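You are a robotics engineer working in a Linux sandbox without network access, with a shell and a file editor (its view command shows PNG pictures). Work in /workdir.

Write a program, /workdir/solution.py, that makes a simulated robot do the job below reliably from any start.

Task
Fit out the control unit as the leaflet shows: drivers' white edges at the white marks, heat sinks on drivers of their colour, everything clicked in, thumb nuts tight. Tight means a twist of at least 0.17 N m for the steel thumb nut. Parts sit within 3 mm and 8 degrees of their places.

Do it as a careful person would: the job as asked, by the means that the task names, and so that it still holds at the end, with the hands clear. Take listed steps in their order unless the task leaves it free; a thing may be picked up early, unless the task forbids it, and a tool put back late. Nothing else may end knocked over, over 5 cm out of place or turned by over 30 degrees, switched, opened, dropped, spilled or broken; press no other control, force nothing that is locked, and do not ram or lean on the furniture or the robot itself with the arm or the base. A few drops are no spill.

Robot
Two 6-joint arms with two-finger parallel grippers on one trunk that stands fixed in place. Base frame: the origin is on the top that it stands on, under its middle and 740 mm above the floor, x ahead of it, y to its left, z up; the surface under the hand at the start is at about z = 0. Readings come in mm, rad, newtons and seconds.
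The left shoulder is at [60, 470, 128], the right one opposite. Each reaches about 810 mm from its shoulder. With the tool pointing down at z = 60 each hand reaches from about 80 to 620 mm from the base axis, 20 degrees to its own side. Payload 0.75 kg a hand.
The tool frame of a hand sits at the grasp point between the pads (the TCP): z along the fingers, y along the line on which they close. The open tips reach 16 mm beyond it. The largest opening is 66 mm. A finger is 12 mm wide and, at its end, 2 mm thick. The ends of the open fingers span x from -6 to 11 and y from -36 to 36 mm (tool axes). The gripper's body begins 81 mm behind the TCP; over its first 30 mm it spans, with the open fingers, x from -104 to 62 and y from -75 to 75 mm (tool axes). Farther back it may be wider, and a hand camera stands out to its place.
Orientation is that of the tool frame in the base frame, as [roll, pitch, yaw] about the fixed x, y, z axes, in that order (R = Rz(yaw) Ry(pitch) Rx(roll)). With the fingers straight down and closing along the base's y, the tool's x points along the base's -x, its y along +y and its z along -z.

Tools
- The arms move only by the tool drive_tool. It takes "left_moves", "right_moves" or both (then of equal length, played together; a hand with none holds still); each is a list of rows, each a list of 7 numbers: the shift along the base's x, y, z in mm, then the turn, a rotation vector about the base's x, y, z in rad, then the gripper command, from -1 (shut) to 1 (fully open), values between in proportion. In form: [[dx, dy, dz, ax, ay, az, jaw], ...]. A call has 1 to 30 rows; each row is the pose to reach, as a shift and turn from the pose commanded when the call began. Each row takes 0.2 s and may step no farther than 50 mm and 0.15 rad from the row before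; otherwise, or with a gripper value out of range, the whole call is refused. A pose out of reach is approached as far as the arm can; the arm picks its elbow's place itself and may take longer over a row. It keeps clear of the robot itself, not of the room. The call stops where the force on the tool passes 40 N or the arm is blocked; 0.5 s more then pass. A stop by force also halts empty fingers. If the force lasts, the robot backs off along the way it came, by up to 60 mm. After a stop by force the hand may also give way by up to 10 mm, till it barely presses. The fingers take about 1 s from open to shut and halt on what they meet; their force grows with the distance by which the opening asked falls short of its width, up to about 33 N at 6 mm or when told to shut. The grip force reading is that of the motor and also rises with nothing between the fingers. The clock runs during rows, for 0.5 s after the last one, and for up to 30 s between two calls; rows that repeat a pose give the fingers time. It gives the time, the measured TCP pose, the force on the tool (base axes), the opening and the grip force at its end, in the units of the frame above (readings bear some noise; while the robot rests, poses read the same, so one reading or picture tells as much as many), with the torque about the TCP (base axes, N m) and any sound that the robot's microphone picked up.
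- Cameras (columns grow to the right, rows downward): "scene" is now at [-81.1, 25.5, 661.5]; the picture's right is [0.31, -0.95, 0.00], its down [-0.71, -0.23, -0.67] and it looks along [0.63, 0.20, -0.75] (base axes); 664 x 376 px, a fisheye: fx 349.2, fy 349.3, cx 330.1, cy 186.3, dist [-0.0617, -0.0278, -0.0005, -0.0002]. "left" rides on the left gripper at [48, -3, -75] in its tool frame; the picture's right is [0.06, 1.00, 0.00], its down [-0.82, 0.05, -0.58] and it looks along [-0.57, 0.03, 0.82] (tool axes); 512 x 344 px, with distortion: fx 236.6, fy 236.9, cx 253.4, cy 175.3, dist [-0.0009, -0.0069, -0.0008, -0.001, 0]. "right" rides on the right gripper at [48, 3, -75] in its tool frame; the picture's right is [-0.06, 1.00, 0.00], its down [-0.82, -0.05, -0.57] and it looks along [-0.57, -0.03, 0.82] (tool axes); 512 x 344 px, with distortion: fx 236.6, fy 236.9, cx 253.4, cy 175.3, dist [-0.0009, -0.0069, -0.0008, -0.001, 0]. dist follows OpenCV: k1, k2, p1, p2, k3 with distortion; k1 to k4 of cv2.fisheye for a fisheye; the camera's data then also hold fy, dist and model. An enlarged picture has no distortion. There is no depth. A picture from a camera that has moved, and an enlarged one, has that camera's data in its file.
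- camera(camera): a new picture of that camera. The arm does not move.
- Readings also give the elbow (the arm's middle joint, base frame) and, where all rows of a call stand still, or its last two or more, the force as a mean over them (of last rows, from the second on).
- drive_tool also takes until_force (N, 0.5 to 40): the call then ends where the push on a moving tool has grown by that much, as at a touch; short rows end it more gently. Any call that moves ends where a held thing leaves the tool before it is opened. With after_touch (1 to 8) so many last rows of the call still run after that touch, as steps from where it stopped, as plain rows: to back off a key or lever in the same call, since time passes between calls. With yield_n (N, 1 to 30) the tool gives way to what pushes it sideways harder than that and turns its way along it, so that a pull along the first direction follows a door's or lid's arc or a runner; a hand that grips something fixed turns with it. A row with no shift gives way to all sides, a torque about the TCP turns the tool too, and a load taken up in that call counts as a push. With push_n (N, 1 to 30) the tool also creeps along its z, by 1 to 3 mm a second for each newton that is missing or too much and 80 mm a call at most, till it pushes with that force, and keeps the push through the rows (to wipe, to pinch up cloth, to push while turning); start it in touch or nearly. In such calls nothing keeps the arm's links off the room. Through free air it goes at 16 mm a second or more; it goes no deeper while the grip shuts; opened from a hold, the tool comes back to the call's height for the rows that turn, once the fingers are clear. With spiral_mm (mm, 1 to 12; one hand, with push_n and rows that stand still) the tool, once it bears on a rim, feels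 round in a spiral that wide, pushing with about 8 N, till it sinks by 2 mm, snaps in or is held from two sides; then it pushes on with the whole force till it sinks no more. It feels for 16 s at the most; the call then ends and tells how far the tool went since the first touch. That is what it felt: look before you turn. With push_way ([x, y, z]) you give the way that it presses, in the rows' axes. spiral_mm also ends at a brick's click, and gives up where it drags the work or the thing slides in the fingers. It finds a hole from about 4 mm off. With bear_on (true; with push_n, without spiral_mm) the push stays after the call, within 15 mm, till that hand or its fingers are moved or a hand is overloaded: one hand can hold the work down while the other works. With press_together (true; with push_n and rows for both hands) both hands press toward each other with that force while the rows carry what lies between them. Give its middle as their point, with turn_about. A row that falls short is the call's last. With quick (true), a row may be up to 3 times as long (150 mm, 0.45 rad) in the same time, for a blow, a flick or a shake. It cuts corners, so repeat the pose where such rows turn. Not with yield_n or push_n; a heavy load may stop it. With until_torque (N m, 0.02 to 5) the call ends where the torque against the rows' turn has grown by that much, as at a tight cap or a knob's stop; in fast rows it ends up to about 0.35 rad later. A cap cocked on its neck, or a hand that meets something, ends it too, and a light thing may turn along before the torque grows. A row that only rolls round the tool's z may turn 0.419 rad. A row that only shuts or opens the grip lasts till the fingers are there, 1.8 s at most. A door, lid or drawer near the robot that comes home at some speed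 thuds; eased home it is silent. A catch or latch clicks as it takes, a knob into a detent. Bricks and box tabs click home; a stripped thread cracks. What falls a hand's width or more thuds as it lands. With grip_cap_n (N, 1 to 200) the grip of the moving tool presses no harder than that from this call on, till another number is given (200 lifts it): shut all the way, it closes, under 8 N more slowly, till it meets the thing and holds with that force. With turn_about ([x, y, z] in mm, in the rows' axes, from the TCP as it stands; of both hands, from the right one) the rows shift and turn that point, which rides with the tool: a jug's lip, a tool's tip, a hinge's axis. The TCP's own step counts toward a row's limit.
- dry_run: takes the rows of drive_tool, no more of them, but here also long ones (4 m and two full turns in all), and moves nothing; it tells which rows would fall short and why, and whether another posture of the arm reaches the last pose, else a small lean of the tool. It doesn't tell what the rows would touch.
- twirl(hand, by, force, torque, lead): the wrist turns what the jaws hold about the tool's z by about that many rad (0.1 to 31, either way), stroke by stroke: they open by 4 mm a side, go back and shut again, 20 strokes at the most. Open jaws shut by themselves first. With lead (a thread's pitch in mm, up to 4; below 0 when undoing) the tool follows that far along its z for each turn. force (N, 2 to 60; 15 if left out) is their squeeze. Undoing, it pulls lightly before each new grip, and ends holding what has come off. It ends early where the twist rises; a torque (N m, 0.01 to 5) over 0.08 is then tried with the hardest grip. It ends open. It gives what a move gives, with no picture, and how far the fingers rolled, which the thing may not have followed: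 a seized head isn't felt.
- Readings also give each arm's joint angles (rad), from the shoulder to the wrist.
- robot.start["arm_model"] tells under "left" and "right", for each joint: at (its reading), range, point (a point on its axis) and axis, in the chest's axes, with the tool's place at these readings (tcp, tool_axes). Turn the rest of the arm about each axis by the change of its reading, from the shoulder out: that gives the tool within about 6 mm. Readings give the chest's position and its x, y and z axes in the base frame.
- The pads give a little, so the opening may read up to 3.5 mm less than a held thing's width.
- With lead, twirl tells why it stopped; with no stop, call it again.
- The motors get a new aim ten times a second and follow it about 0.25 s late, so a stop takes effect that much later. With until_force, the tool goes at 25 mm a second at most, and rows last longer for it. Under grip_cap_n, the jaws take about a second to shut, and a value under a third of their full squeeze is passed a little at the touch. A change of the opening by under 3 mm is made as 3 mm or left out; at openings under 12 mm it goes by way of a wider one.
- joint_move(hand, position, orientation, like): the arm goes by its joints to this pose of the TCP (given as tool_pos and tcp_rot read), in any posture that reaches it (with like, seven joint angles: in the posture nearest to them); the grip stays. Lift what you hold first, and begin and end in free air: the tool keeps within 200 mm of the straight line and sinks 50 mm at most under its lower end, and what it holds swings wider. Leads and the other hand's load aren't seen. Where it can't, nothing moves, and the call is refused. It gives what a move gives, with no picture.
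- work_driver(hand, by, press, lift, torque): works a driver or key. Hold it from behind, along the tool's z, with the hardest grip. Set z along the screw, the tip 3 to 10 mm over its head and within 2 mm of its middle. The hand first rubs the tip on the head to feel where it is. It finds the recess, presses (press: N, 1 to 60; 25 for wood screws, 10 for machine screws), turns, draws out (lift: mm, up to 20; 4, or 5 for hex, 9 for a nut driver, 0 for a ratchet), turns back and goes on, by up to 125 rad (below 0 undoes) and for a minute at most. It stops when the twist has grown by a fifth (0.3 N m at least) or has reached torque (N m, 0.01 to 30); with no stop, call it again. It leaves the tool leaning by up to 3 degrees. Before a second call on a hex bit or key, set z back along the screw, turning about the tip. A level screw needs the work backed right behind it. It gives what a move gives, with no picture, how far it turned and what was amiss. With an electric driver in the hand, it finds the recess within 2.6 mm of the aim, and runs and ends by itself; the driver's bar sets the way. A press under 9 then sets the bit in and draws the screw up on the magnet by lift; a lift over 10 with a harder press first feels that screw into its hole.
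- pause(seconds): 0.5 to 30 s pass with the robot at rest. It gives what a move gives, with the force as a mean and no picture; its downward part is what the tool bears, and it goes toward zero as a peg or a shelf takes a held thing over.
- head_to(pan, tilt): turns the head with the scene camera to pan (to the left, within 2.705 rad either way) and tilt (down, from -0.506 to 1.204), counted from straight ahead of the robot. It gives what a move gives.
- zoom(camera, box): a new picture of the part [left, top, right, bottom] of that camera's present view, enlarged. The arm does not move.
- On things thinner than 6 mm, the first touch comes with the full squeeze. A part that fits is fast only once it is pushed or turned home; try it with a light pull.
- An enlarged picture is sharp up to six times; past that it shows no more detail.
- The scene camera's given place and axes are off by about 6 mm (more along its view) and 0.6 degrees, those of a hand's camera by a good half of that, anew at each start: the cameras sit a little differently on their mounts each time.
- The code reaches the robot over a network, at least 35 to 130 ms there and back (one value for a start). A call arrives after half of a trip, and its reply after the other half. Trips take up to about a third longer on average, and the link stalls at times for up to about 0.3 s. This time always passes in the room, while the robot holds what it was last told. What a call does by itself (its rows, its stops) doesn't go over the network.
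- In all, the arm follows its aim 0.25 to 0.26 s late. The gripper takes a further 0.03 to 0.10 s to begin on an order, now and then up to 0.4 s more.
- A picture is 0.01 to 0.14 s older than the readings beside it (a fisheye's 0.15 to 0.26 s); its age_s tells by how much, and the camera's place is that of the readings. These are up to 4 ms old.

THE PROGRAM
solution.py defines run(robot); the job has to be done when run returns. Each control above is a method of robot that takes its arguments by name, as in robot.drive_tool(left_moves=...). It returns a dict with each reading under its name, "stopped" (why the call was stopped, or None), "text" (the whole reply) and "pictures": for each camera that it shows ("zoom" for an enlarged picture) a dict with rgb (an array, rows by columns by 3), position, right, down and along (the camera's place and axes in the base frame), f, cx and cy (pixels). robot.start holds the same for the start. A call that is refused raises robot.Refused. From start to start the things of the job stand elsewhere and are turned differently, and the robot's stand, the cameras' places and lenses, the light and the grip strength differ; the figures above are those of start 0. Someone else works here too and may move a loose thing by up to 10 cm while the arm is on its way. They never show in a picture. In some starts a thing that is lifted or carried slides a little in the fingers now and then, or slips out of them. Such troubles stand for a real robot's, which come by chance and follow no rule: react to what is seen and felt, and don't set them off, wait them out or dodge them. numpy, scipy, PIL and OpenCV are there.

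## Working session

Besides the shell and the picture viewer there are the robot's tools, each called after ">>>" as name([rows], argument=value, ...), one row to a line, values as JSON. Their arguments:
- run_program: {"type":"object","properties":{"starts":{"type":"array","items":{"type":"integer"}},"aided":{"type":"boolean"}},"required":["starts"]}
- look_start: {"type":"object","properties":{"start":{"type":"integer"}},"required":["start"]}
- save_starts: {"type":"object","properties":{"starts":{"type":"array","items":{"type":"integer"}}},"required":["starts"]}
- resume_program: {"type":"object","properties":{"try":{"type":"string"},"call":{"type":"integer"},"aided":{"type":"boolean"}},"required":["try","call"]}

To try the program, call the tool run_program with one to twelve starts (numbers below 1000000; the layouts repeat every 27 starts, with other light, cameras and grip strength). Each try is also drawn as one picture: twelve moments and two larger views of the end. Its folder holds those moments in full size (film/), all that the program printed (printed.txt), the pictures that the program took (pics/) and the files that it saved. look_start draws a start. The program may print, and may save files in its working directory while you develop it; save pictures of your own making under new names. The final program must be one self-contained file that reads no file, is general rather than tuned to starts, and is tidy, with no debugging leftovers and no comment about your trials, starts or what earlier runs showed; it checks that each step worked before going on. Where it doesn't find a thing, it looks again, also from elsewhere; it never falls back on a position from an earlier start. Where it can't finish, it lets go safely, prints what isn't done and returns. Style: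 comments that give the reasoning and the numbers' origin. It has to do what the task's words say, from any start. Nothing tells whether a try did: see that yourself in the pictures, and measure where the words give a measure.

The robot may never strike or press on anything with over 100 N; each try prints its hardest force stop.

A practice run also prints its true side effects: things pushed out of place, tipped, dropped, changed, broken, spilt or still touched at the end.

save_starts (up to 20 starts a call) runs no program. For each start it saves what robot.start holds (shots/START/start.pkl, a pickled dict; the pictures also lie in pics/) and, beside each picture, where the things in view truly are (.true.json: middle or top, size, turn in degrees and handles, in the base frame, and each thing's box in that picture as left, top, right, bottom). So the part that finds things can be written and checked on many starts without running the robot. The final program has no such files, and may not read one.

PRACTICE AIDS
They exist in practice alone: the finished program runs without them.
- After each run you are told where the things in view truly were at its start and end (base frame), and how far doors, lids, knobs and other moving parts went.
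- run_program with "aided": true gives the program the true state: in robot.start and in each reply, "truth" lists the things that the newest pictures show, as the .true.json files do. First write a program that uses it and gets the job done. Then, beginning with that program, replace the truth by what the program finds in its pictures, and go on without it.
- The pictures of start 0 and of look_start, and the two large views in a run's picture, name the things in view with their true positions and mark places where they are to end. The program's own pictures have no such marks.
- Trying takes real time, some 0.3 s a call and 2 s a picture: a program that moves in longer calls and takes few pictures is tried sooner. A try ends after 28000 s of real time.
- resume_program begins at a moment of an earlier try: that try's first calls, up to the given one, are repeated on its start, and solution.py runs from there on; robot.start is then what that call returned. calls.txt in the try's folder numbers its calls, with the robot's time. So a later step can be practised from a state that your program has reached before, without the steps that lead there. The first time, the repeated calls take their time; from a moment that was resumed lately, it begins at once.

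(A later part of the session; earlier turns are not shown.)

View /workdir/runs/072_start108/film.png

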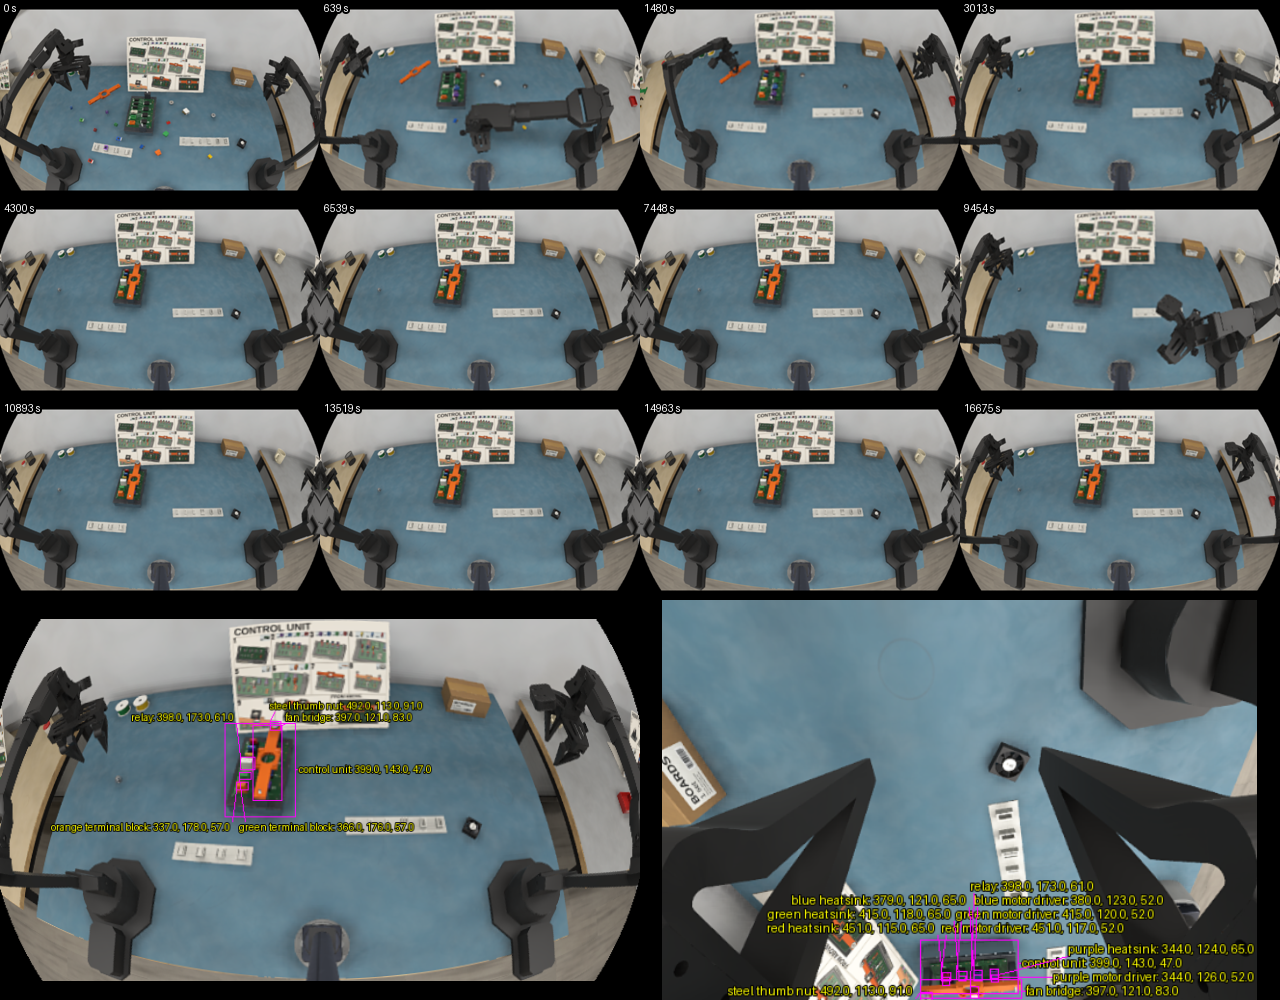

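```bash
cd /workdir; ls runs/072_start108/pics | head -5; ls runs/072_start108/pics | sed 's/.*_//' | sort | uniq -c; cat runs/072_start108/pics/$(ls runs/072_start108/pics | grep json | sed -n 200p); echo; ls dev | tr '\n' ' '; cat runs/072_start108/printed.txt | head -5; awk '{print $4}' runs/072_start108/calls.txt | sort | uniq -c; cat src/55_survey.py
```

```text
000_left.json
000_left.png
000_right.json
000_right.png
000_scene.json
      1 left.json
      1 left.png
      1 right.json
      1 right.png
     30 scene.json
     30 scene.png
   1687 zoom.json
   1687 zoom.png
{"position": [257.0, -139.1, 201.8], "right": [-0.6611, 0.7503, -0.0084], "down": [0.6541, 0.5818, 0.4834], "along": [0.3676, 0.314, -0.8753], "f": 699.4, "cx": 256.5, "cy": 426.2, "age_s": 0.013}
an1.py an2.py an3.py an4.py an5.py an6.py base0.py cal.pkl cal1.py cal2.py cal3.pkl cal3.py cal4.py cal5.py cal6.py common.py final.py finger.pkl finger3.pkl geo_blk.py geo_brg.py geo_drv2.py geo_finger.py geo_finger2.py geo_finger3.py geo_finger4.py geo_hand.py geo_leaf.py geo_nut.py geo_parts.py geo_unit.py geo_unit2.py geo_unit3.py harness.py head.txt ins.py kin0.py mkstate.py mont.py mv.py ortho.py plot.py reach.py stats.py sub.py t1.py t10.py t11.py t12.py t13.py t14.py t15.py t16.py t17.py t18.py t19.py t2.py t20.py t21.py t22.py t23.py t24.py t25.py t26.py t27.py t28.py t29.py t3.py t30.py t31.py t32.py t33.py t34.py t35.py t36.py t37.py t38.py t39.py t4.py t40.py t5.py t6.py t7.py t8.py t9.py u_dims.pkl u_init.pkl x_all.py x_brg.py x_data.py x_drv.py x_fric.py x_jam.py x_kick.py x_last.py x_nut.py x_peak.py x_read.py x_rock.py x_rock2.py x_sag.py x_scan.py x_self.py x_seq.py x_setup.py x_side.py x_slide.py x_spi.py x_stick.py x_survey.py x_twist.py x_unf.py x_unf2.py x_wedge.py Amiss: the green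 driver is not where it was.
Amiss: the fingers do not get round the red fuse.
Amiss: the fingers do not get round the red fuse.
Amiss: the unit is not where it was.
Amiss: the steel nut is not on its stud.
     29 camera
   6511 drive_tool
     56 dry_run
     29 head_to
   1687 zoom

# ------------------------------------------------------------------ the table, as the scene camera shows it

AREA = np.array([[-60, -640], [700, 640]])      # corners of the stretch of table that is searched
PLAN_SCALE = 1.5                                # pixels per mm, about what the enlarged pictures resolve


def scene_box(lens, points):
    """The box of the fisheye's picture that holds these points."""
    K = np.array([[lens['f'], 0, lens['cx']], [0, lens['fy'], lens['cy']], [0, 0, 1]])
    X = carry(inv(picture_pose(lens)), points)[None]
    at = cv2.fisheye.projectPoints(X, np.zeros(3), np.zeros(3), K, np.array(lens['dist'], float))[0][0]
    size = lens['rgb'].shape[1::-1]
    return [*np.clip(at.min(0), 0, size), *np.clip(at.max(0), 0, size)]


def stitched(lens, tiles):
    """Joins enlarged pictures into one view from the same place that looks straight down: a plan of the table."""
    origin, tint = np.array(lens['position'], float), View(lens, EYE).tint
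    height, width = ((AREA[1] - AREA[0]) * PLAN_SCALE).astype(int)
    T = pose([[0, -1, 0], [-1, 0, 0], [0, 0, -1]], origin)
    f, (cy, cx) = origin[2] * PLAN_SCALE, (AREA[1] - origin[:2]) * PLAN_SCALE
    total, weights = np.zeros((height, width, 3), np.float32), np.full((height, width), 1e-3, np.float32)
    for tile in tiles:
        H = (np.array([[tile['f'], 0, tile['cx']], [0, tile['f'], tile['cy']], [0, 0, 1]]) @ picture_pose(tile)[:3, :3].T
             @ T[:3, :3] @ np.linalg.inv([[f, 0, cx], [0, f, cy], [0, 0, 1]]))
        weight = np.outer(*(np.hanning(n) for n in tile['rgb'].shape[:2])).astype(np.float32) ** 2 * 1e6
        rgb = (tile['rgb'] / View(tile, EYE, tint).gain * np.exp(tint)).astype(np.float32)
        weight, rgb = (cv2.warpPerspective(image, H, (width, height), flags=cv2.INTER_LINEAR | cv2.WARP_INVERSE_MAP)
                       for image in (weight, rgb))
        total += rgb * weight[..., None]
        weights += weight
    return View({'rgb': total / weights[..., None], 'f': f, 'cx': cx, 'cy': cy}, T, tint)


def shared_out(things, fits):
    """Pairs things with fits from their rows, no two from the same column, for the greatest merit in all."""
    rows, columns = linear_sum_assignment(np.array([[merit(found) for found in row] for row in fits]), maximize=True)
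    return [(things[row], fits[row][column]) for row, column in zip(rows, columns)]


class Survey:
    """Finds things in a plan of the table by what its colours leave unexplained."""

    CELL = 2.0

    def __init__(self, plan):
        self.plan, size = plan, 1 / (self.CELL * PLAN_SCALE)
        self.like = likeness(cv2.resize(plan.rgb, None, fx=size, fy=size, interpolation=cv2.INTER_AREA), plan.gain)
        self.rays = plan.rays((np.indices(self.like.shape[:2]).reshape(2, -1).T[:, ::-1] + 0.5) / size - 0.5)
        # Only what lies on the mat counts, not the floor beside the table.
        mat = cv2.erode((self.like[..., 0, 0] > 0.6).astype(np.uint8), np.ones((7, 7)))
        beside = cv2.fillConvexPoly(np.ones(mat.shape, np.float32), cv2.convexHull(cv2.findNonZero(mat)), 0)
        self.ground, self.known = np.maximum(self.like[..., 0, :].max(2), beside), []

    def places(self, height=0.0):
        """Where each cell's ray comes down to that height."""
        origin = self.plan.origin
        return (origin + self.rays * (height - origin[2]) / self.rays[:, 2:]).reshape(*self.ground.shape, 3)

    def explain(self, shape, T, wholly=False, doubt=5.0):
        """From now on the colours of this body, or all that it covers, no longer count."""
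        _, paint, _, body = (a.reshape(*self.ground.shape, -1)[..., 0] for a in cast([(shape, T)], self.plan.origin, self.rays))
        for p in np.unique(paint[body == 0]):
            covered = grown((paint == p) & (body == 0), doubt / self.CELL)
            self.ground = np.maximum(self.ground, covered * (1 if wholly else self.like[..., p, :].max(2)))
        self.known.append((shape, T))

    def excess(self, paint):
        return np.maximum(self.like[..., PAINT_NO[paint], :].max(2) - self.ground, 0)

    def drop_clutter(self):
        """What is still unexplained and wider than any of the small parts is a carton, an arm or the like."""
        rest = cv2.morphologyEx((self.ground < 0.5).astype(np.uint8), cv2.MORPH_CLOSE, np.ones((3, 3)))
        self.ground = np.maximum(self.ground, grown(cv2.morphologyEx(rest, cv2.MORPH_OPEN, np.ones((25, 25))), 12) & grown(rest, 2))

    def peaks(self, paint, width, height, count):
        """The places, at that height, where a square so wide holds most of the paint."""
        cells = 2 * round(width / self.CELL / 2) + 1
        amount, places = cv2.GaussianBlur(cv2.blur(self.excess(paint), (cells, cells)), (0, 0), cells / 5), []
        amount *= amount == cv2.dilate(amount, np.ones((3, 3)))
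        while len(places) < count and amount.max() > 0.03:
            at = np.unravel_index(amount.argmax(), amount.shape)
            places.append(self.places(height)[at])
            cv2.circle(amount, (int(at[1]), int(at[0])), int(1.2 * cells), 0, -1)
        return places

    def pale(self):
        return self.like[..., PAINT_NO['white'], 0] - self.ground > 0.25

    def leaflet(self):
        """Its foot is the longest straight line with white behind it and none before it, on something wider than a rack."""
        wide = cv2.morphologyEx((self.like[..., 0, :].max(2) < 0.5).astype(np.uint8), cv2.MORPH_OPEN, np.ones((45, 45)))
        points, feet = self.places()[self.pale() & grown(wide, 20)], []
        for yaw in np.arange(-60, 60, 0.5) * DEG:
            counts = np.histogram(points @ rz(yaw)[:, 0], 500, (0, 1000))[0]
            rise = np.convolve(counts, [1, 1, 1, 0, -1, -1, -1], 'same')
            feet.append((rise.max(), yaw, 2.0 * rise.argmax()))
        rise, yaw, distance = max(feet)
        if rise * self.CELL ** 2 / 6 < 220:
            raise Lost('the leaflet is not in view')
        across, along, _ = (points @ rz(yaw)).T
        along = along[(across > distance) & (across < distance + 8)]
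        middles = np.arange(-600, 600, 2)
        inside = np.array([(np.abs(along - middle) < 215).sum() for middle in middles])
        return pose(rz(yaw)) @ shift(distance, np.median(middles[inside == inside.max()]))

    def unit(self, parts):
        """The unit with these parts on it. Also corrects the camera's height, which the unit's apparent size tells."""
        shape = Shape(UNIT.solids + [solid.moved(part.seat) for part in parts for solid in part.shape.solids if solid.radius > 5], 1.5)
        found = self.best(shape, self.peaks('pcb', 100, PCB_TOP, 2), 1, 50, 10)
        if found:
            found = fit(self.plan, shape, found.T, stiffness([10, 10, 10, 0.5, 0.5, 3]), 3)
        if not found or found.score < 0.3:
            raise Lost('the unit is not in view')
        self.plan.T = shift(z=-found.T[2, 3]) @ self.plan.T
        return flat(*found.T[:2, 3], yaw_of(found.T))

    def best(self, shape, places, turns, spread, rise=3.0):
        """The best fit of something large that stands on the table near one of these places."""
        fits = [locate(self.plan, shape, [flat(*place[:2], yaw) for yaw in np.arange(0, 360 / turns, 6) * DEG], spread,
                       [6, 6, rise, 0.5, 0.5, 5], self.known) for place in places]
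        return max(fits, key=merit, default=None)

    def racks(self):
        """Each rack with its pose."""
        _, _, sizes, middles = cv2.connectedComponentsWithStats(grown(self.pale(), 2).astype(np.uint8))
        large = [k for k in np.argsort(-sizes[:, cv2.CC_STAT_AREA])[1:5] if sizes[k, cv2.CC_STAT_AREA] * self.CELL ** 2 > 3000]
        places = [self.places()[int(middles[k, 1]), int(middles[k, 0])] for k in large]
        shapes = (FUSE_RACK, DRIVER_RACK)
        fits = [[self.best(shape, [place], 1, 40) for place in places] for shape in shapes]
        return [(shape, found.T) for shape, found in shared_out(shapes, fits) if found.share > 0.3]

    def parts(self, parts, unit_pose):
        """Gives each of these parts the best of the spots of its colour, no two parts the same spot. What is left over
        of its colours is a hint, should it not be there."""
        def spots(paint, width, count):
            for place in self.peaks(paint, width, 8, count):
                # What shows against the unit's top has fallen onto it.
                way = place - self.plan.origin
                depth = cast([(UNIT, unit_pose)], self.plan.origin, unit(way)[None])[0][0]
                yield spot_under(self.plan.origin + unit(way) * min(depth, norm(way)), unit_pose)

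        # Drivers and the fan have white on them, and steel may look white or black: so those two colours come last.
        for colour in sorted(dict.fromkeys(part.colour for part in parts), key=lambda colour: {'white': 1, 'steel': 2}.get(colour, 0)):
            rivals = [part for part in parts if part.colour == colour]
            places = list(spots(colour, max(part.shape.radius for part in rivals) * 1.1, len(rivals) + 4))
            fits = [[locate(self.plan, part.shape, part.usual_poses(spot), 12, [4, 4, 3, 8, 8, 10], self.known, tries=3)
                     for spot in places] for part in rivals]
            for part, found in sorted(shared_out(rivals, fits), key=lambda pair: -merit(pair[1])):
                middle = carry(found.T, part.shape.middle)
                log('  survey', part.name, found.score, found.share, middle)
                free = all(other.T is None or norm(carry(other.T, other.shape.middle) - middle) > 12 for other in parts)
                if free and found.share > 0.1 and found.score > 0.2 and not part.misses(middle):
                    part.T = found.T
                    self.explain(part.shape, found.T, wholly=found.share > 0.25, doubt=3)
        for part in parts:
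            part.hints = part.hints[:1] + [spot for paint in part.paints for spot in spots(paint, 14, 2)]
```

```bash
cd /workdir; cat dev/mont.py; cat dev/common.py; ls runs/072_start108/pics | grep scene.png | tr '\n' ' '; echo; grep -n camera runs/072_start108/calls.txt | head -12 | tr '\n' ';'; cat src/60_room.py
```

```text
import sys,cv2,numpy as np
out=sys.argv[1]; n=int(sys.argv[2]); sz=int(sys.argv[3]); ims=[]
for f in sys.argv[4:]:
    im=cv2.imread(f)
    if im is None: continue
    s=sz/max(im.shape[:2]); im=cv2.resize(im,None,fx=s,fy=s,interpolation=cv2.INTER_AREA if s<1 else cv2.INTER_CUBIC)
    cv2.putText(im,f.split('/')[-1][:-4],(3,12),0,0.45,(0,255,255),1); ims.append(im)
H=max(i.shape[0] for i in ims); W=max(i.shape[1] for i in ims)
ims=[cv2.copyMakeBorder(i,0,H-i.shape[0],0,W-i.shape[1],0) for i in ims]
while len(ims)%n: ims.append(ims[0]*0)
cv2.imwrite(out,np.vstack([np.hstack(ims[i:i+n]) for i in range(0,len(ims),n)]))
import pickle,glob,sys,time,json
for _f in sorted(glob.glob('/workdir/src/[0-9]*.py')): exec(compile(open(_f).read(),_f,'exec'))
def log(*a): print(*[np.round(x,2) if isinstance(x,(float,np.floating)) else x for x in a])
np.set_printoptions(precision=3,suppress=True,linewidth=170)
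def camT(d): 
    R=np.array([d['right'],d['down'],d['along']]).T
    U,_,V=np.linalg.svd(R); return pose(U@V,d['position'])
def draw(view,bodies,up=2,gain=1.3,others=()):
    im=cv2.resize(np.clip(view.rgb*gain,0,255).astype('u1')[:,:,::-1],None,fx=up,fy=up,interpolation=cv2.INTER_CUBIC)
    im=np.ascontiguousarray(im)
    for i,(sh,T) in enumerate(bodies):
        o=Outline(view,sh,T,[b for j,b in enumerate(bodies) if j!=i]+list(others),most=3000)
        if not len(o.points): continue
        at,off,st=o.match(view,T,2.5)
        for p,f,s,c in zip(at,off,st,o.crease):
            col=(0,255,0) if abs(f)<1 and s>0.3 else ((255,0,255) if not c else (255,200,0))
            cv2.circle(im,tuple(np.round((p+.5)*up-.5).astype(int).tolist()),1 if up>=2 else 0,col,-1)
    return im
def grid(ims,n,name='/workdir/m.png'):
    H=max(i.shape[0] for i in ims); W=max(i.shape[1] for i in ims)
    ims=[cv2.copyMakeBorder(i,0,H-i.shape[0],0,W-i.shape[1],0) for i in ims]
    while len(ims)%n: ims.append(np.zeros_like(ims[0]))
    cv2.imwrite(name,np.vstack([np.hstack(ims[i:i+n]) for i in range(0,len(ims),n)]))
def label(im,t):
    cv2.putText(im,t,(3,13),0,0.45,(0,0,0),3); cv2.putText(im,t,(3,13),0,0.45,(0,255,255),1); return im
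def refine_dims(build,P,free,views,Ts,others=None,rounds=4,reach=(6,4,3,2.5),sig=2.0,verbose=True):
    """joint least squares over named dimensions and the views' poses"""
    P=dict(P); P0=dict(P); Ts=list(Ts)
    for rd in range(rounds):
        sh=build(P); rows=[]; nf=len(free); n=nf+6*len(views)
        dsh=[]
        for k in free:
            Q=dict(P); Q[k]+=0.01; dsh.append([ (a.points-b.points)/0.01 for a,b in zip(build(Q,True),sh.solids)])
        A=[];b=[];w=[]
        for i,(v,T) in enumerate(zip(views,Ts)):
            oth=others[i] if others else ()
            o=Outline(v,sh,T,oth,3000,blind=oth)
            if len(o.points)<10: continue
            at,off,st=o.match(v,T,reach[min(rd,len(reach)-1)])
            J=pixel_slopes(v,T,o.points,o.across); M=np.zeros((len(at),n)); M[:,nf+6*i:nf+6*i+6]=J
            ids=sh.edge_id[o.index]
            Pa=np.array([sh.solids[k].points[a] for k,a,_ in ids]); Pb=np.array([sh.solids[k].points[c] for k,_,c in ids])
            t=(np.linalg.norm(o.points-Pa,axis=1)/np.linalg.norm(Pb-Pa,axis=1))[:,None]
            for j,D in enumerate(dsh):
                d=np.array([D[k][a] for k,a,_ in ids])*(1-t)+t*np.array([D[k][c] for k,_,c in ids])
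                M[:,j]=(J[:,:3]*d).sum(1)
            A.append(M); b.append(off); w.append(st*np.where(o.crease,.5,1))
        A=np.vstack(A); b=np.concatenate(b); w=np.concatenate(w); x=np.zeros(n)
        reg=np.r_[np.full(nf,1/sig**2),np.tile([.01,.01,.01,10,10,10],len(views))]
        r0=np.r_[[P0[k]-P[k] for k in free],np.zeros(6*len(views))]
        for it in range(8):
            s=max(0.5,reach[min(rd,len(reach)-1)]/(2+it))
            ww=w/(1+((b-A@x)/s)**2)**2
            H=A.T@(A*ww[:,None])+np.diag(reg); x=np.linalg.solve(H,A.T@(ww*b)+reg*r0)
        for j,k in enumerate(free): P[k]+=x[j]
        Ts=[T@step(x[nf+6*i:nf+6*i+6]) for i,T in enumerate(Ts)]
    sd=np.sqrt(np.diag(np.linalg.inv(H)))[:nf]
    if verbose: print('rms',np.sqrt((ww*(b-A@x)**2).sum()/ww.sum()).round(3),' '.join(f'{k}={P[k]:.2f}({s:.2f})' for k,s in zip(free,sd)))
    return P,Ts
def thin(sh,keep):
    for a in('edge_at','edge_way','face_a','face_b','edge_id','edge_sharp'): setattr(sh,a,getattr(sh,a)[keep])
    return sh
def refine2(solids,P,free,obs,Ts,reach=(6,4,3,2.5),sig=2.0,cut=None,spacing=.5,posereg=None,T0=None):
    """obs: (view, arg, pose number[, others]); solids(P,arg) -> list of solids"""
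    P=dict(P); P0=dict(P); Ts=list(Ts); nf=len(free); n=nf+6*len(Ts)
    for rc in reach:
        A=[];b=[];w=[];cache={}
        for ob in obs:
            v,arg,i=ob[:3]; oth=ob[3] if len(ob)>3 else ()
            if arg not in cache:
                sh=Shape(solids(P,arg),spacing)
                if cut: thin(sh,cut(sh.edge_at))
                ds=[]
                for k in free:
                    Q=dict(P); Q[k]+=0.01; ds.append([(a.points-c.points)/0.01 for a,c in zip(solids(Q,arg),sh.solids)])
                cache[arg]=sh,ds
            sh,dsh=cache[arg]; T=Ts[i]
            o=Outline(v,sh,T,oth,3000,blind=oth)
            if len(o.points)<10: continue
            at,off,st=o.match(v,T,rc)
            J=pixel_slopes(v,T,o.points,o.across); M=np.zeros((len(at),n)); M[:,nf+6*i:nf+6*i+6]=J
            ids=sh.edge_id[o.index]
            Pa=np.array([sh.solids[k].points[a] for k,a,_ in ids]); Pb=np.array([sh.solids[k].points[c] for k,_,c in ids])
            t=(np.linalg.norm(o.points-Pa,axis=1)/np.linalg.norm(Pb-Pa,axis=1))[:,None]
            for j,D in enumerate(dsh):
                d=np.array([D[k][a] for k,a,_ in ids])*(1-t)+t*np.array([D[k][c] for k,_,c in ids])
                M[:,j]=(J[:,:3]*d).sum(1)
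            A.append(M); b.append(off); w.append(st*np.where(o.crease,.3,1))
        A=np.vstack(A); b=np.concatenate(b); w=np.concatenate(w); x=np.zeros(n)
        pr=np.tile([.01,.01,.01,10,10,10],len(Ts)) if posereg is None else np.concatenate(posereg)
        reg=np.r_[np.full(nf,1/sig**2),pr]
        r0=np.r_[[P0[k]-P[k] for k in free],np.zeros(6*len(Ts)) if T0 is None else np.concatenate([gap(a,c) for a,c in zip(Ts,T0)])]
        for it in range(8):
            s=max(0.5,rc/(2+it)); ww=w/(1+((b-A@x)/s)**2)**2
            H=A.T@(A*ww[:,None])+np.diag(reg); x=np.linalg.solve(H,A.T@(ww*b)+reg*r0)
        for j,k in enumerate(free): P[k]+=x[j]
        Ts=[T@step(x[nf+6*i:nf+6*i+6]) for i,T in enumerate(Ts)]
    sd=np.sqrt(np.diag(np.linalg.inv(H)))[:nf]
    print('rms',np.sqrt((ww*(b-A@x)**2).sum()/ww.sum()).round(3),'inl',(ww.sum()/w.sum()).round(2),' '.join(f'{k}={P[k]:.2f}({s:.2f})' for k,s in zip(free,sd)))
    return P,Ts
KN={'motor driver':'driver','heat sink':'sink','blade fuse':'fuse','terminal block':'block'}
def myname(n):
    for a,b in KN.items(): n=n.replace(a,b)
    return {'relay':'white relay','fan bridge':'orange bridge','steel thumb nut':'steel nut','square fan':'black fan'}.get(n,n)
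def crop(view,X,half,bodies,size=200,others=()):
    s=view.scale(X); p=view.project(X); up=size/2/(half*s)
    im=cv2.warpAffine(np.clip(view.rgb/view.gain*1.1,0,255).astype('u1')[:,:,::-1],np.array([[up,0,size/2-up*p[0]],[0,up,size/2-up*p[1]]]),(size,size),flags=cv2.INTER_CUBIC)
    for sh,T in bodies:
        o=Outline(view,sh,T,others,most=500)
        if len(o.points):
            for q in (view.project(carry(T,o.points))-p)*up+size/2: cv2.circle(im,tuple(q.round().astype(int).tolist()),0,(0,255,255),-1)
    return im
def picno(f): return int(f.split('/')[-1].split('_')[0])
def load_views(run):
    D=pickle.load(open(run+'/dev.pkl','rb')); js=[(f,json.load(open(f))) for f in sorted(glob.glob(run+'/pics/*_zoom.json'),key=picno)]; k=0
    for v in D['views']:
        while abs(js[k][1]['f']-v['f'])>.06 or abs(js[k][1]['cx']-v['c'][0])>.06 or abs(js[k][1]['cy']-v['c'][1])>.06: k+=1
        v['pic']=dict(js[k][1]); v['file']=js[k][0][:-4]+'png'; k+=1
    return D
def view_of(v):
    return View(dict(v['pic'],rgb=cv2.imread(v['file'])[:,:,::-1]),v['T'],v['tint'])
def load_plan(run,k=0):
    fs=sorted(glob.glob(run+'/pics/*.json'),key=picno); i=[n for n,f in enumerate(fs) if f.endswith('scene.json') and picno(f)>0][k]
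    ps=[dict(json.load(open(f)),rgb=cv2.imread(f[:-4]+'png')[:,:,::-1]) for f in fs[i:i+9]]
    return stitched(ps[0],ps[1:])
000_scene.png 016_scene.png 1049_scene.png 1077_scene.png 1107_scene.png 1141_scene.png 1353_scene.png 1389_scene.png 1879_scene.png 1958_scene.png 210_scene.png 2402_scene.png 2875_scene.png 3287_scene.png 3463_scene.png 3843_scene.png 3909_scene.png 4331_scene.png 4672_scene.png 5073_scene.png 5432_scene.png 5588_scene.png 5880_scene.png 6188_scene.png 6558_scene.png 6888_scene.png 7215_scene.png 7542_scene.png 7792_scene.png 8100_scene.png 
14:14 15.0 s camera;182:182 233.1 s camera;985:985 1728.6 s camera;1013:1013 1773.2 s camera;1043:1043 1820.9 s camera;1077:1077 1878.6 s camera;1286:1286 2255.7 s camera;1322:1322 2324.5 s camera;1806:1806 3236.7 s camera;1885:1885 3386.7 s camera;2325:2325 4299.9 s camera;2794:2794 5308.3 s camera;
# ------------------------------------------------------------------ where everything is, and moving through it

def nearest(points, bodies, beyond=60.0):
    """Least distance of the points from the (shape, pose) pairs, or beyond if that is less."""
    for shape, T in bodies:
        local = (points - T[:3, 3]) @ T[:3, :3]
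        local = local[((local > shape.low - beyond) & (local < shape.high + beyond)).all(1)]
        if len(local):
            beyond = min(beyond, shape.distance(local).min())
    return beyond


class Room:
    """The arms, the unit, the parts and what stands about."""

    def __init__(self, robot):
        self.link = Link(robot)
        self.arms = [Arm(self.link, side, robot.start['pictures'][side]) for side in SHOULDER]
        self.parts = parts_in_order()
        self.unit = self.leaflet = None
        self.racks = {}                 # shape: pose
        self.fixed = [(ARM_BASE, shift(*place[:2])) for place in SHOULDER.values()] + [(HEAD_POST, EYE)]

    def other(self, arm):
        return self.arms[arm is self.arms[0]]

    def holder(self, part):
        return next((arm for arm in self.arms if arm.held is part), None)

    def seated(self, but=None):
        return [(part.shape, self.unit @ part.seat) for part in self.parts if part.seated and part is not but]

    def bodies(self, but=None):
        """All that stands on the table."""
        loose = [(part.shape, part.T) for part in self.parts if part.T is not None and part is not but]
        return [(UNIT, self.unit), (LEAFLET, self.leaflet), *self.racks.items(), *self.seated(but), *loose, *self.fixed]

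    def clearance(self, arm, q, opening, bodies, load=None):
        """How near the fingers with their load come to the bodies, and how near the rest of the arm comes to
        them or to the table."""
        T = arm.place(q)
        on_fingers, on_hand = (carry(T, points) for points in hand_points(round(opening)))
        if load is not None:
            on_fingers = np.vstack([on_fingers, carry(T, load)])
        elbow = SHOULDER[arm.side] + UPPER_ARM * (rz(q[0]) @ ry(q[1] + ELBOW_BEND))[:, 2]
        forearm = np.linspace(elbow, carry(T, (0, 0, -HAND)), 12)
        # A stud could pass between the hand's points, so the unit's corners are tried against the hand too.
        studs = carry(self.unit, [(side * POST_X, BACK_ROW, STUD_TOP) for side in SIDES])
        return nearest(on_fingers, bodies, 30), min(nearest(on_hand, bodies), on_hand[:, 2].min(), nearest(studs, [(HAND_BODY, T)]),
                                                    nearest(forearm, [(LEAFLET, self.leaflet)], 130) - 65)

    def home(self, arm, waist):
        """Joint angles with the hand drawn in and high up, where it can turn freely."""
        q = arm.solve(pose(DOWN, SHOULDER[arm.side] * [1, 1, 0] + [230, 0, 260]))
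        return np.r_[waist, q[1:5], 0.0]

    def travel(self, arm, goal):
        """Takes the hand to the goal, as high as it has to go over what lies between; by way of home if need be."""
        other = self.other(arm)
        bodies = self.bodies() + [(HAND_BODY, other.T), *other.bodies()]
        load = None if arm.held is None else carry(arm.grip, arm.held.shape.edge_at[::12])
        opening, start = max(arm.opening, 33 * (arm.jaw + 1)), arm.q

        def raised(q, rise):
            return np.clip(q + wrap(arm.solve(arm.drawn_off(arm.place(q), UP, rise)) - q), *ENDS) if rise else q

        def room_at(q):
            points = carry(arm.place(q), TIP[None] if load is None else np.vstack([TIP, load]))
            return min(*self.clearance(arm, q, opening, bodies, load), points[:, 2].min() - 5)

        def over(stations):
            """The way through the stations, raised where it is tight, and the least room along it."""
            line = [start]
            for a, b in zip(stations, stations[1:]):
                steps = max(np.abs(b - a).max() / 0.12, norm(arm.place(a)[:3, 3] - arm.place(b)[:3, 3]) / 25)
                line += list(np.linspace(a, b, int(steps) + 2)[1:])
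            rises = [next((rise for rise in range(0, 160, 15) if room_at(raised(q, rise)) > 18), 0) for q in line]
            # The hand trails its aim by more than a row, so it goes up two rows early and comes down two late.
            rises = [max(rises[max(k - 2, 0):k + 3]) for k in range(len(line))]
            middle = [raised(q, rise) for q, rise in zip(line, rises)]
            up = [raised(start, rise) for rise in range(15, rises[0], 15)]
            down = [raised(goal, rise) for rise in range(0, rises[-1], 15)][::-1]
            return [*up, *middle[:1] * 2, *middle[1:], *middle[-1:], *down], min(map(room_at, middle + up[1:] + down[:-2]))

        here, there = (np.r_[self.home(arm, q[0])[:5], q[5]] for q in (start, goal))
        enough, tried = min(15, room_at(start) - 2, room_at(goal) - 2), []
        for stations in ([start, goal], [start, there, goal], [start, here, goal], [start, here, there, goal]):
            tried.append(over(stations))
            if tried[-1][1] > max(enough, 5):
                break
        way, room = max(tried, key=lambda entry: entry[1])
        log('  travel', arm.side, len(tried), len(way), room)
        if room < min(enough, 3):
            raise Trouble(f'the {arm.side} hand has no free way')
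        arm.aim, arm.bias = arm.aim + arm.bias, np.zeros(6)
        arm.follow(way)

    def park(self, arm):
        """Out of the way of the other arm."""
        if abs(arm.q[0]) > 0.1 or norm(arm.q[1:5] - self.home(arm, 0)[1:5]) > 0.2:
            self.travel(arm, np.r_[self.home(arm, 0)[:5], arm.q[5]])

    # -------------------------------------------------------------- the scene camera

    def plan_view(self, pan):
        """A plan of the table, taken with both arms swung out of the picture."""
        for arm in self.arms:
            if self.leaflet is not None:
                self.park(arm)
            arm.follow([self.home(arm, 0.9 * np.sign(SHOULDER[arm.side][1]))])
        self.link.do('head_to', pan=pan, tilt=1.0)
        lens = self.link.ask('camera', camera='scene')['pictures']['scene']
        corners = [[(x, y, 0) for x in xs for y in (y0, y0 + 360)] for xs in ((-40, 310), (280, 680)) for y0 in (-660, -340, -20, 300)]
        plan = stitched(lens, [self.link.zoom('scene', scene_box(lens, points)) for points in corners])
        for arm in self.arms:
            arm.follow([self.home(arm, 0)])
        return plan

    def survey(self):
        """Finds the unit, what stands about and every part that is still loose; if need be with the head turned aside."""
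        for pan in (0.0, 0.2):
            with contextlib.suppress(Lost):
                return self.take_stock(Survey(self.plan_view(pan)))
        return self.take_stock(Survey(self.plan_view(-0.2)))

    def take_stock(self, survey):
        for shape, T in self.fixed:
            survey.explain(shape, T, wholly=shape is HEAD_POST, doubt=12)
        self.unit = survey.unit([part for part in self.parts if part.seated])
        for shape, T in [(UNIT, self.unit), *self.seated()]:
            survey.explain(shape, T)
        self.leaflet = survey.leaflet()
        survey.explain(LEAFLET, self.leaflet, wholly=True, doubt=8)
        self.racks = dict(survey.racks())
        for shape, T in self.racks.items():
            survey.explain(shape, T)
        loose = [part for part in self.parts if not part.seated and not self.holder(part)]
        for part in loose:
            part.T = None
            if part.kind == 'bridge':
                found = survey.best(part.shape, survey.peaks(part.colour, 100, BRIDGE_TOP, 2), 2, 60)
                if found and found.share > 0.3:
                    survey.explain(part.shape, found.T)
                    part.T = found.T
        survey.drop_clutter()
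        survey.parts([part for part in loose if part.kind != 'bridge'], self.unit)

    # -------------------------------------------------------------- calibration

    def calibrate_eye(self, arm):
        """Finds how the camera really sits on the hand from the fingers that it sees."""
        tool = inv(arm.mount)
        prior = adjoint(tool).T @ stiffness([2.5, 2.5, 4, 0.2, 0.2, 0.2]) @ adjoint(tool)
        for width in (66, 20):
            arm.open_to(width)
            view = arm.look(carry(arm.T, [TIP + [0, side * width / 2, -10] for side in SIDES]), 16)
            view.T = EYE
            found = max((fit(view, fingers(round(arm.opening, 1)), shift(z=depth) @ tool, prior, reach, expected=tool)
                         for depth, reach in ((0, 1), (0, 5), (-5, 4), (5, 4))), key=lambda f: f.score)
            log('eye', arm.side, found.score, gap(inv(arm.mount), found.T))
            if found.score > 0.35:
                tool, prior = found.T, prior + found.info
                arm.eye = inv(tool)

    def viewpoints(self, arm, point, distance, count):
        """Postures that show a point well from about that distance and differ as much as they can."""
        random, bodies, postures = np.random.default_rng(0), self.bodies(), []
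        for _ in range(600):
            # The fingers leave free the part of the picture that lies less than 25 degrees off their direction.
            R = rotation([*random.uniform(-0.75, 0.75, 2), 0]) @ DOWN @ rz(random.uniform(-np.pi, np.pi))
            camera = point - random.uniform(0.89, 1.11) * distance * R @ ry(-16 * DEG)[:, 2]
            q = arm.solve(pose(R, camera - R @ arm.eye[:3, 3]))
            if slack(q) > 0.15 and camera[2] > point[2] + 0.73 * distance and np.greater(self.clearance(arm, q, 66, bodies), (29, 50)).all():
                if cast(bodies, camera, unit(point - camera)[None])[0][0] > norm(point - camera) - 35:
                    postures.append(q)
        if not postures:
            return []
        chosen = [min(postures, key=lambda q: abs(q[3]) + abs(q[4] - 1.3) + abs(q[5]))]
        while len(chosen) < min(count, len(postures)):
            chosen.append(max(postures, key=lambda q: min(norm((q - c) * [1, 2, 2, 2, 2, 0.6]) for c in chosen)))
        return chosen

    def calibrate_arm(self, arm):
        """The joints read up to 5 degrees wrong. Views of the unit from several postures tell by how much."""
        arm.open_to(66)
        middle = shift(z=PCB_TOP)
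        postures = self.viewpoints(arm, carry(self.unit, middle[:3, 3]), 243, 14)
        # Seven views are taken in the order of the wrist's roll; the others only while fewer than four were good.
        for k, q in enumerate(sorted(postures[:7], key=lambda q: q[5]) + postures[7:]):
            if k >= 7 and len(arm.sights) >= 4:
                break
            self.travel(arm, q)
            arm.follow([q] * 3)
            view = arm.look(carry(self.unit, middle[:3, 3]), 125)
            found = locate(view, UNIT, [self.unit @ pose(rz(a * DEG)) for a in (-8, -4, 0, 4, 8)], 50, [30, 30, 20, 5, 5, 8],
                           blind=arm.bodies(), level=False, tries=3)
            found = fit(view, UNIT, found.T, stiffness([30, 30, 30, 5, 5, 5]), 3, arm.bodies(), arm.bodies(), most=1200)
            log('unit view', arm.side, found.score, found.count, gap(self.unit, found.T))
            if found.score > 0.45:
                arm.sights.append((arm.q, inv(arm.T) @ found.T @ middle, self.unit @ middle))
                arm.calibrate()
        if len(arm.sights) < 4:
            raise Trouble(f'the {arm.side} hand has too few good views of the unit')
        self.park(arm)

    def set_up(self):
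        for arm in self.arms:
            # Drawing in first keeps the hand clear of whatever stands in front of it.
            arm.follow([np.r_[arm.q[0], self.home(arm, 0)[1:5], arm.q[5]], self.home(arm, 0)])
            self.calibrate_eye(arm)
        self.survey()
        for arm in self.arms[::-1]:
            self.calibrate_arm(arm)
```

```bash
cd /workdir; cat > dev/pm.py <<'EOF'
# pm.py RUN FROM TO [n size]: montage of the hand cameras' pictures between two calls, labelled with the call
import sys,glob,json,cv2,numpy as np
run=sys.argv[1]; a,b=int(sys.argv[2]),int(sys.argv[3]); n=int(sys.argv[4]) if len(sys.argv)>4 else 8; sz=int(sys.argv[5]) if len(sys.argv)>5 else 190
calls=[l.split() for l in open(f'runs/{run}/calls.txt')]; z=[int(c[0]) for c in calls if c[3]=='zoom']
fs=sorted(glob.glob(f'runs/{run}/pics/*_zoom.json'),key=lambda f:int(f.split('/')[-1].split('_')[0])); ims=[]
for c,f in zip(z,fs):
    if a<=c<=b:
        d=json.load(open(f))
        if d['position'][2]>600 and abs(d['position'][1])<60: continue
        im=cv2.imread(f[:-4]+'png'); s=sz/max(im.shape[:2]); im=cv2.resize(im,None,fx=s,fy=s,interpolation=cv2.INTER_AREA if s<1 else cv2.INTER_CUBIC)
        im=np.clip(im*1.25,0,255).astype('u1'); t=f"{c} "+' '.join(str(round(x)) for x in d['position'])
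        cv2.putText(im,t,(2,11),0,0.38,(0,0,0),3); cv2.putText(im,t,(2,11),0,0.38,(0,255,255),1); ims.append(cv2.copyMakeBorder(im,0,sz-im.shape[0],0,sz-im.shape[1],0))
while len(ims)%n: ims.append(ims[0]*0)
cv2.imwrite('m.png',np.vstack([np.hstack(ims[i:i+n]) for i in range(0,len(ims),n)])); print(len(ims))
EOF
python3 dev/pm.py 072_start108 1040 1400 8 190
```

```text
40
```

View /workdir/m.png

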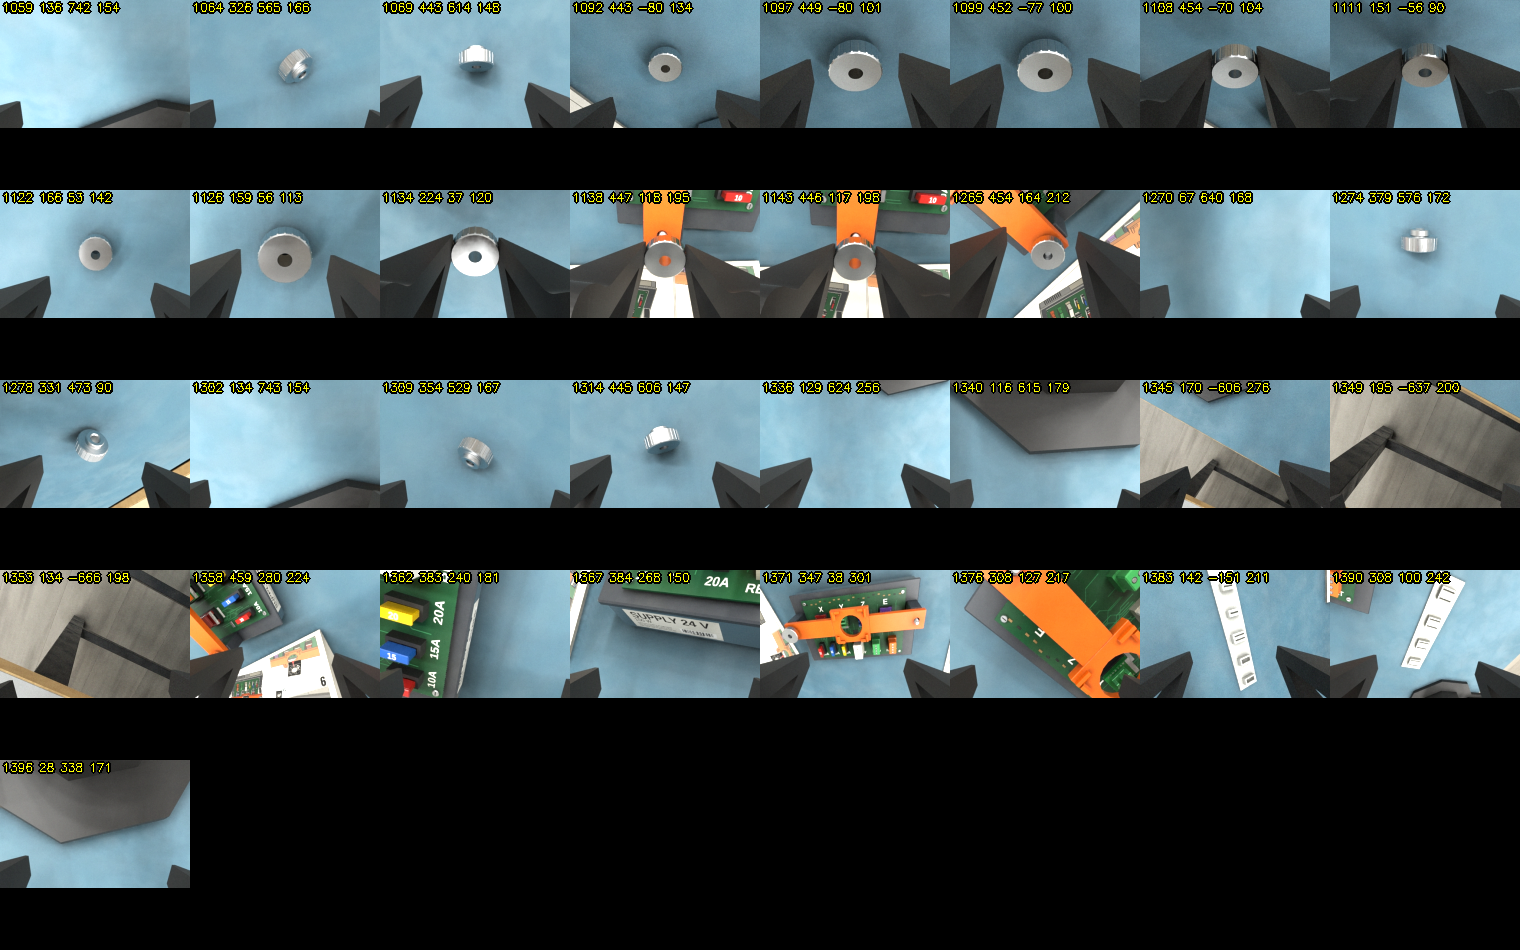

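```bash
cd /workdir; python3 dev/pm.py 072_start108 900 1040 6 250; sed -n '925,1012p' runs/072_start108/calls.txt | awk '{printf "%s:%s:%s ", $1,$2,substr($4,1,2)}'
```

```text
12
925:1613.3:zo 926:1614.6:dr 927:1616.9:dr 928:1619.3:dr 929:1619.3:zo 930:1621.9:dr 931:1624.3:dr 932:1625.8:dr 933:1627.4:dr 934:1628.6:dr 935:1629.8:dr 936:1631.5:dr 937:1632.7:dr 938:1635.0:dr 939:1635.1:zo 940:1640.1:dr 941:1644.8:dr 942:1645.5:dr 943:1648.1:dr 944:1650.6:dr 945:1653.2:dr 946:1653.2:zo 947:1655.8:dr 948:1658.2:dr 949:1660.5:dr 950:1662.9:dr 951:1665.2:dr 952:1667.2:dr 953:1668.4:dr 954:1669.7:dr 955:1672.1:dr 956:1674.5:dr 957:1676.8:dr 958:1679.2:dr 959:1681.6:dr 960:1683.7:dr 961:1684.7:dr 962:1685.9:dr 963:1688.6:dr 964:1689.6:dr 965:1690.8:dr 966:1691.7:dr 967:1696.0:dr 968:1697.3:dr 969:1698.9:dr 970:1700.5:dr 971:1702.2:dr 972:1704.2:dr 973:1705.7:dr 974:1706.7:dr 975:1708.1:dr 976:1710.5:dr 977:1710.6:zo 978:1713.4:dr 979:1716.0:dr 980:1717.0:dr 981:1721.4:dr 982:1724.8:dr 983:1727.5:dr 984:1728.6:he 985:1728.6:ca 986:1728.7:zo 987:1728.8:zo 988:1728.8:zo 989:1728.9:zo 990:1729.1:zo 991:1729.2:zo 992:1729.2:zo 993:1729.3:zo 994:1731.9:dr 995:1734.1:dr 996:1740.2:dr 997:1744.6:dr 998:1745.7:dr 999:1747.5:dr 1000:1749.3:dr 1001:1752.1:dr 1002:1754.8:dr 1003:1756.4:dr 1004:1758.8:dr 1005:1758.8:zo 1006:1760.0:dr 1007:1762.6:dr 1008:1763.5:dr 1009:1768.2:dr 1010:1770.0:dr 1011:1772.1:dr 1012:1773.2:he 
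```

View /workdir/m.png

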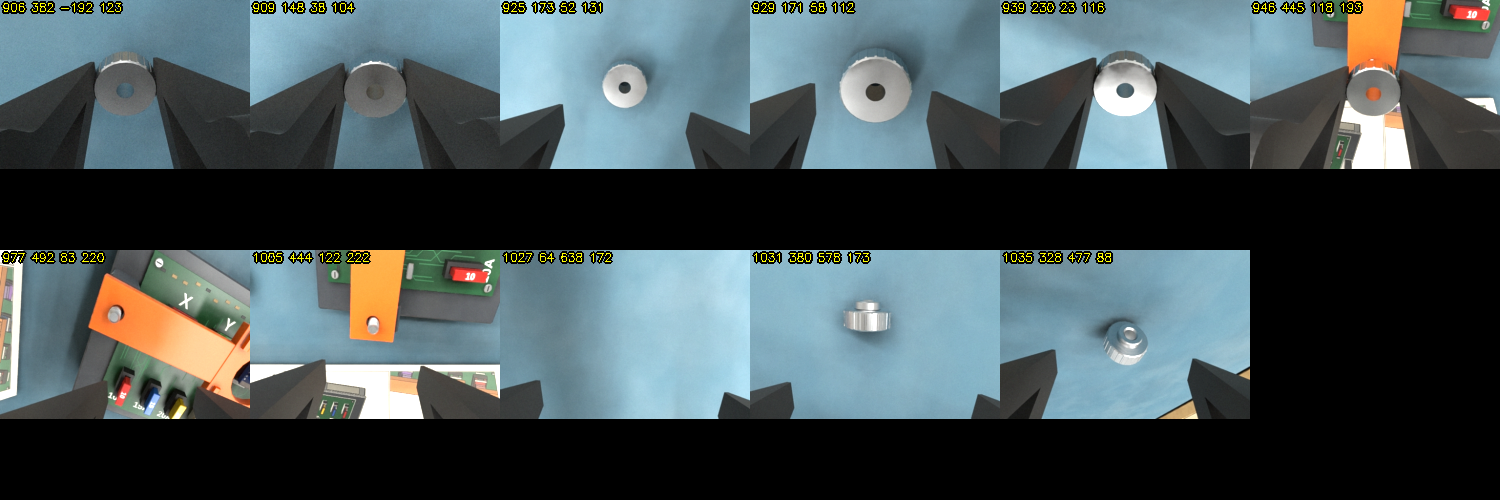

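```bash
cd /workdir; grep camera runs/072_start21/calls.txt | head -8 | tr '\n' ';'; grep camera runs/072_start150/calls.txt | tr '\n' ';'; python3 dev/pm.py 072_start21 1030 1400 8 190
```

```text
14 17.5 s camera;201 270.1 s camera;427 584.1 s camera;992 1598.3 s camera;1377 2266.2 s camera;2460 4499.7 s camera;2882 5425.4 s camera;2904 5459.8 s camera;14 16.4 s camera;438 477.9 s camera;786 1109.0 s camera;819 1164.3 s camera;40
```

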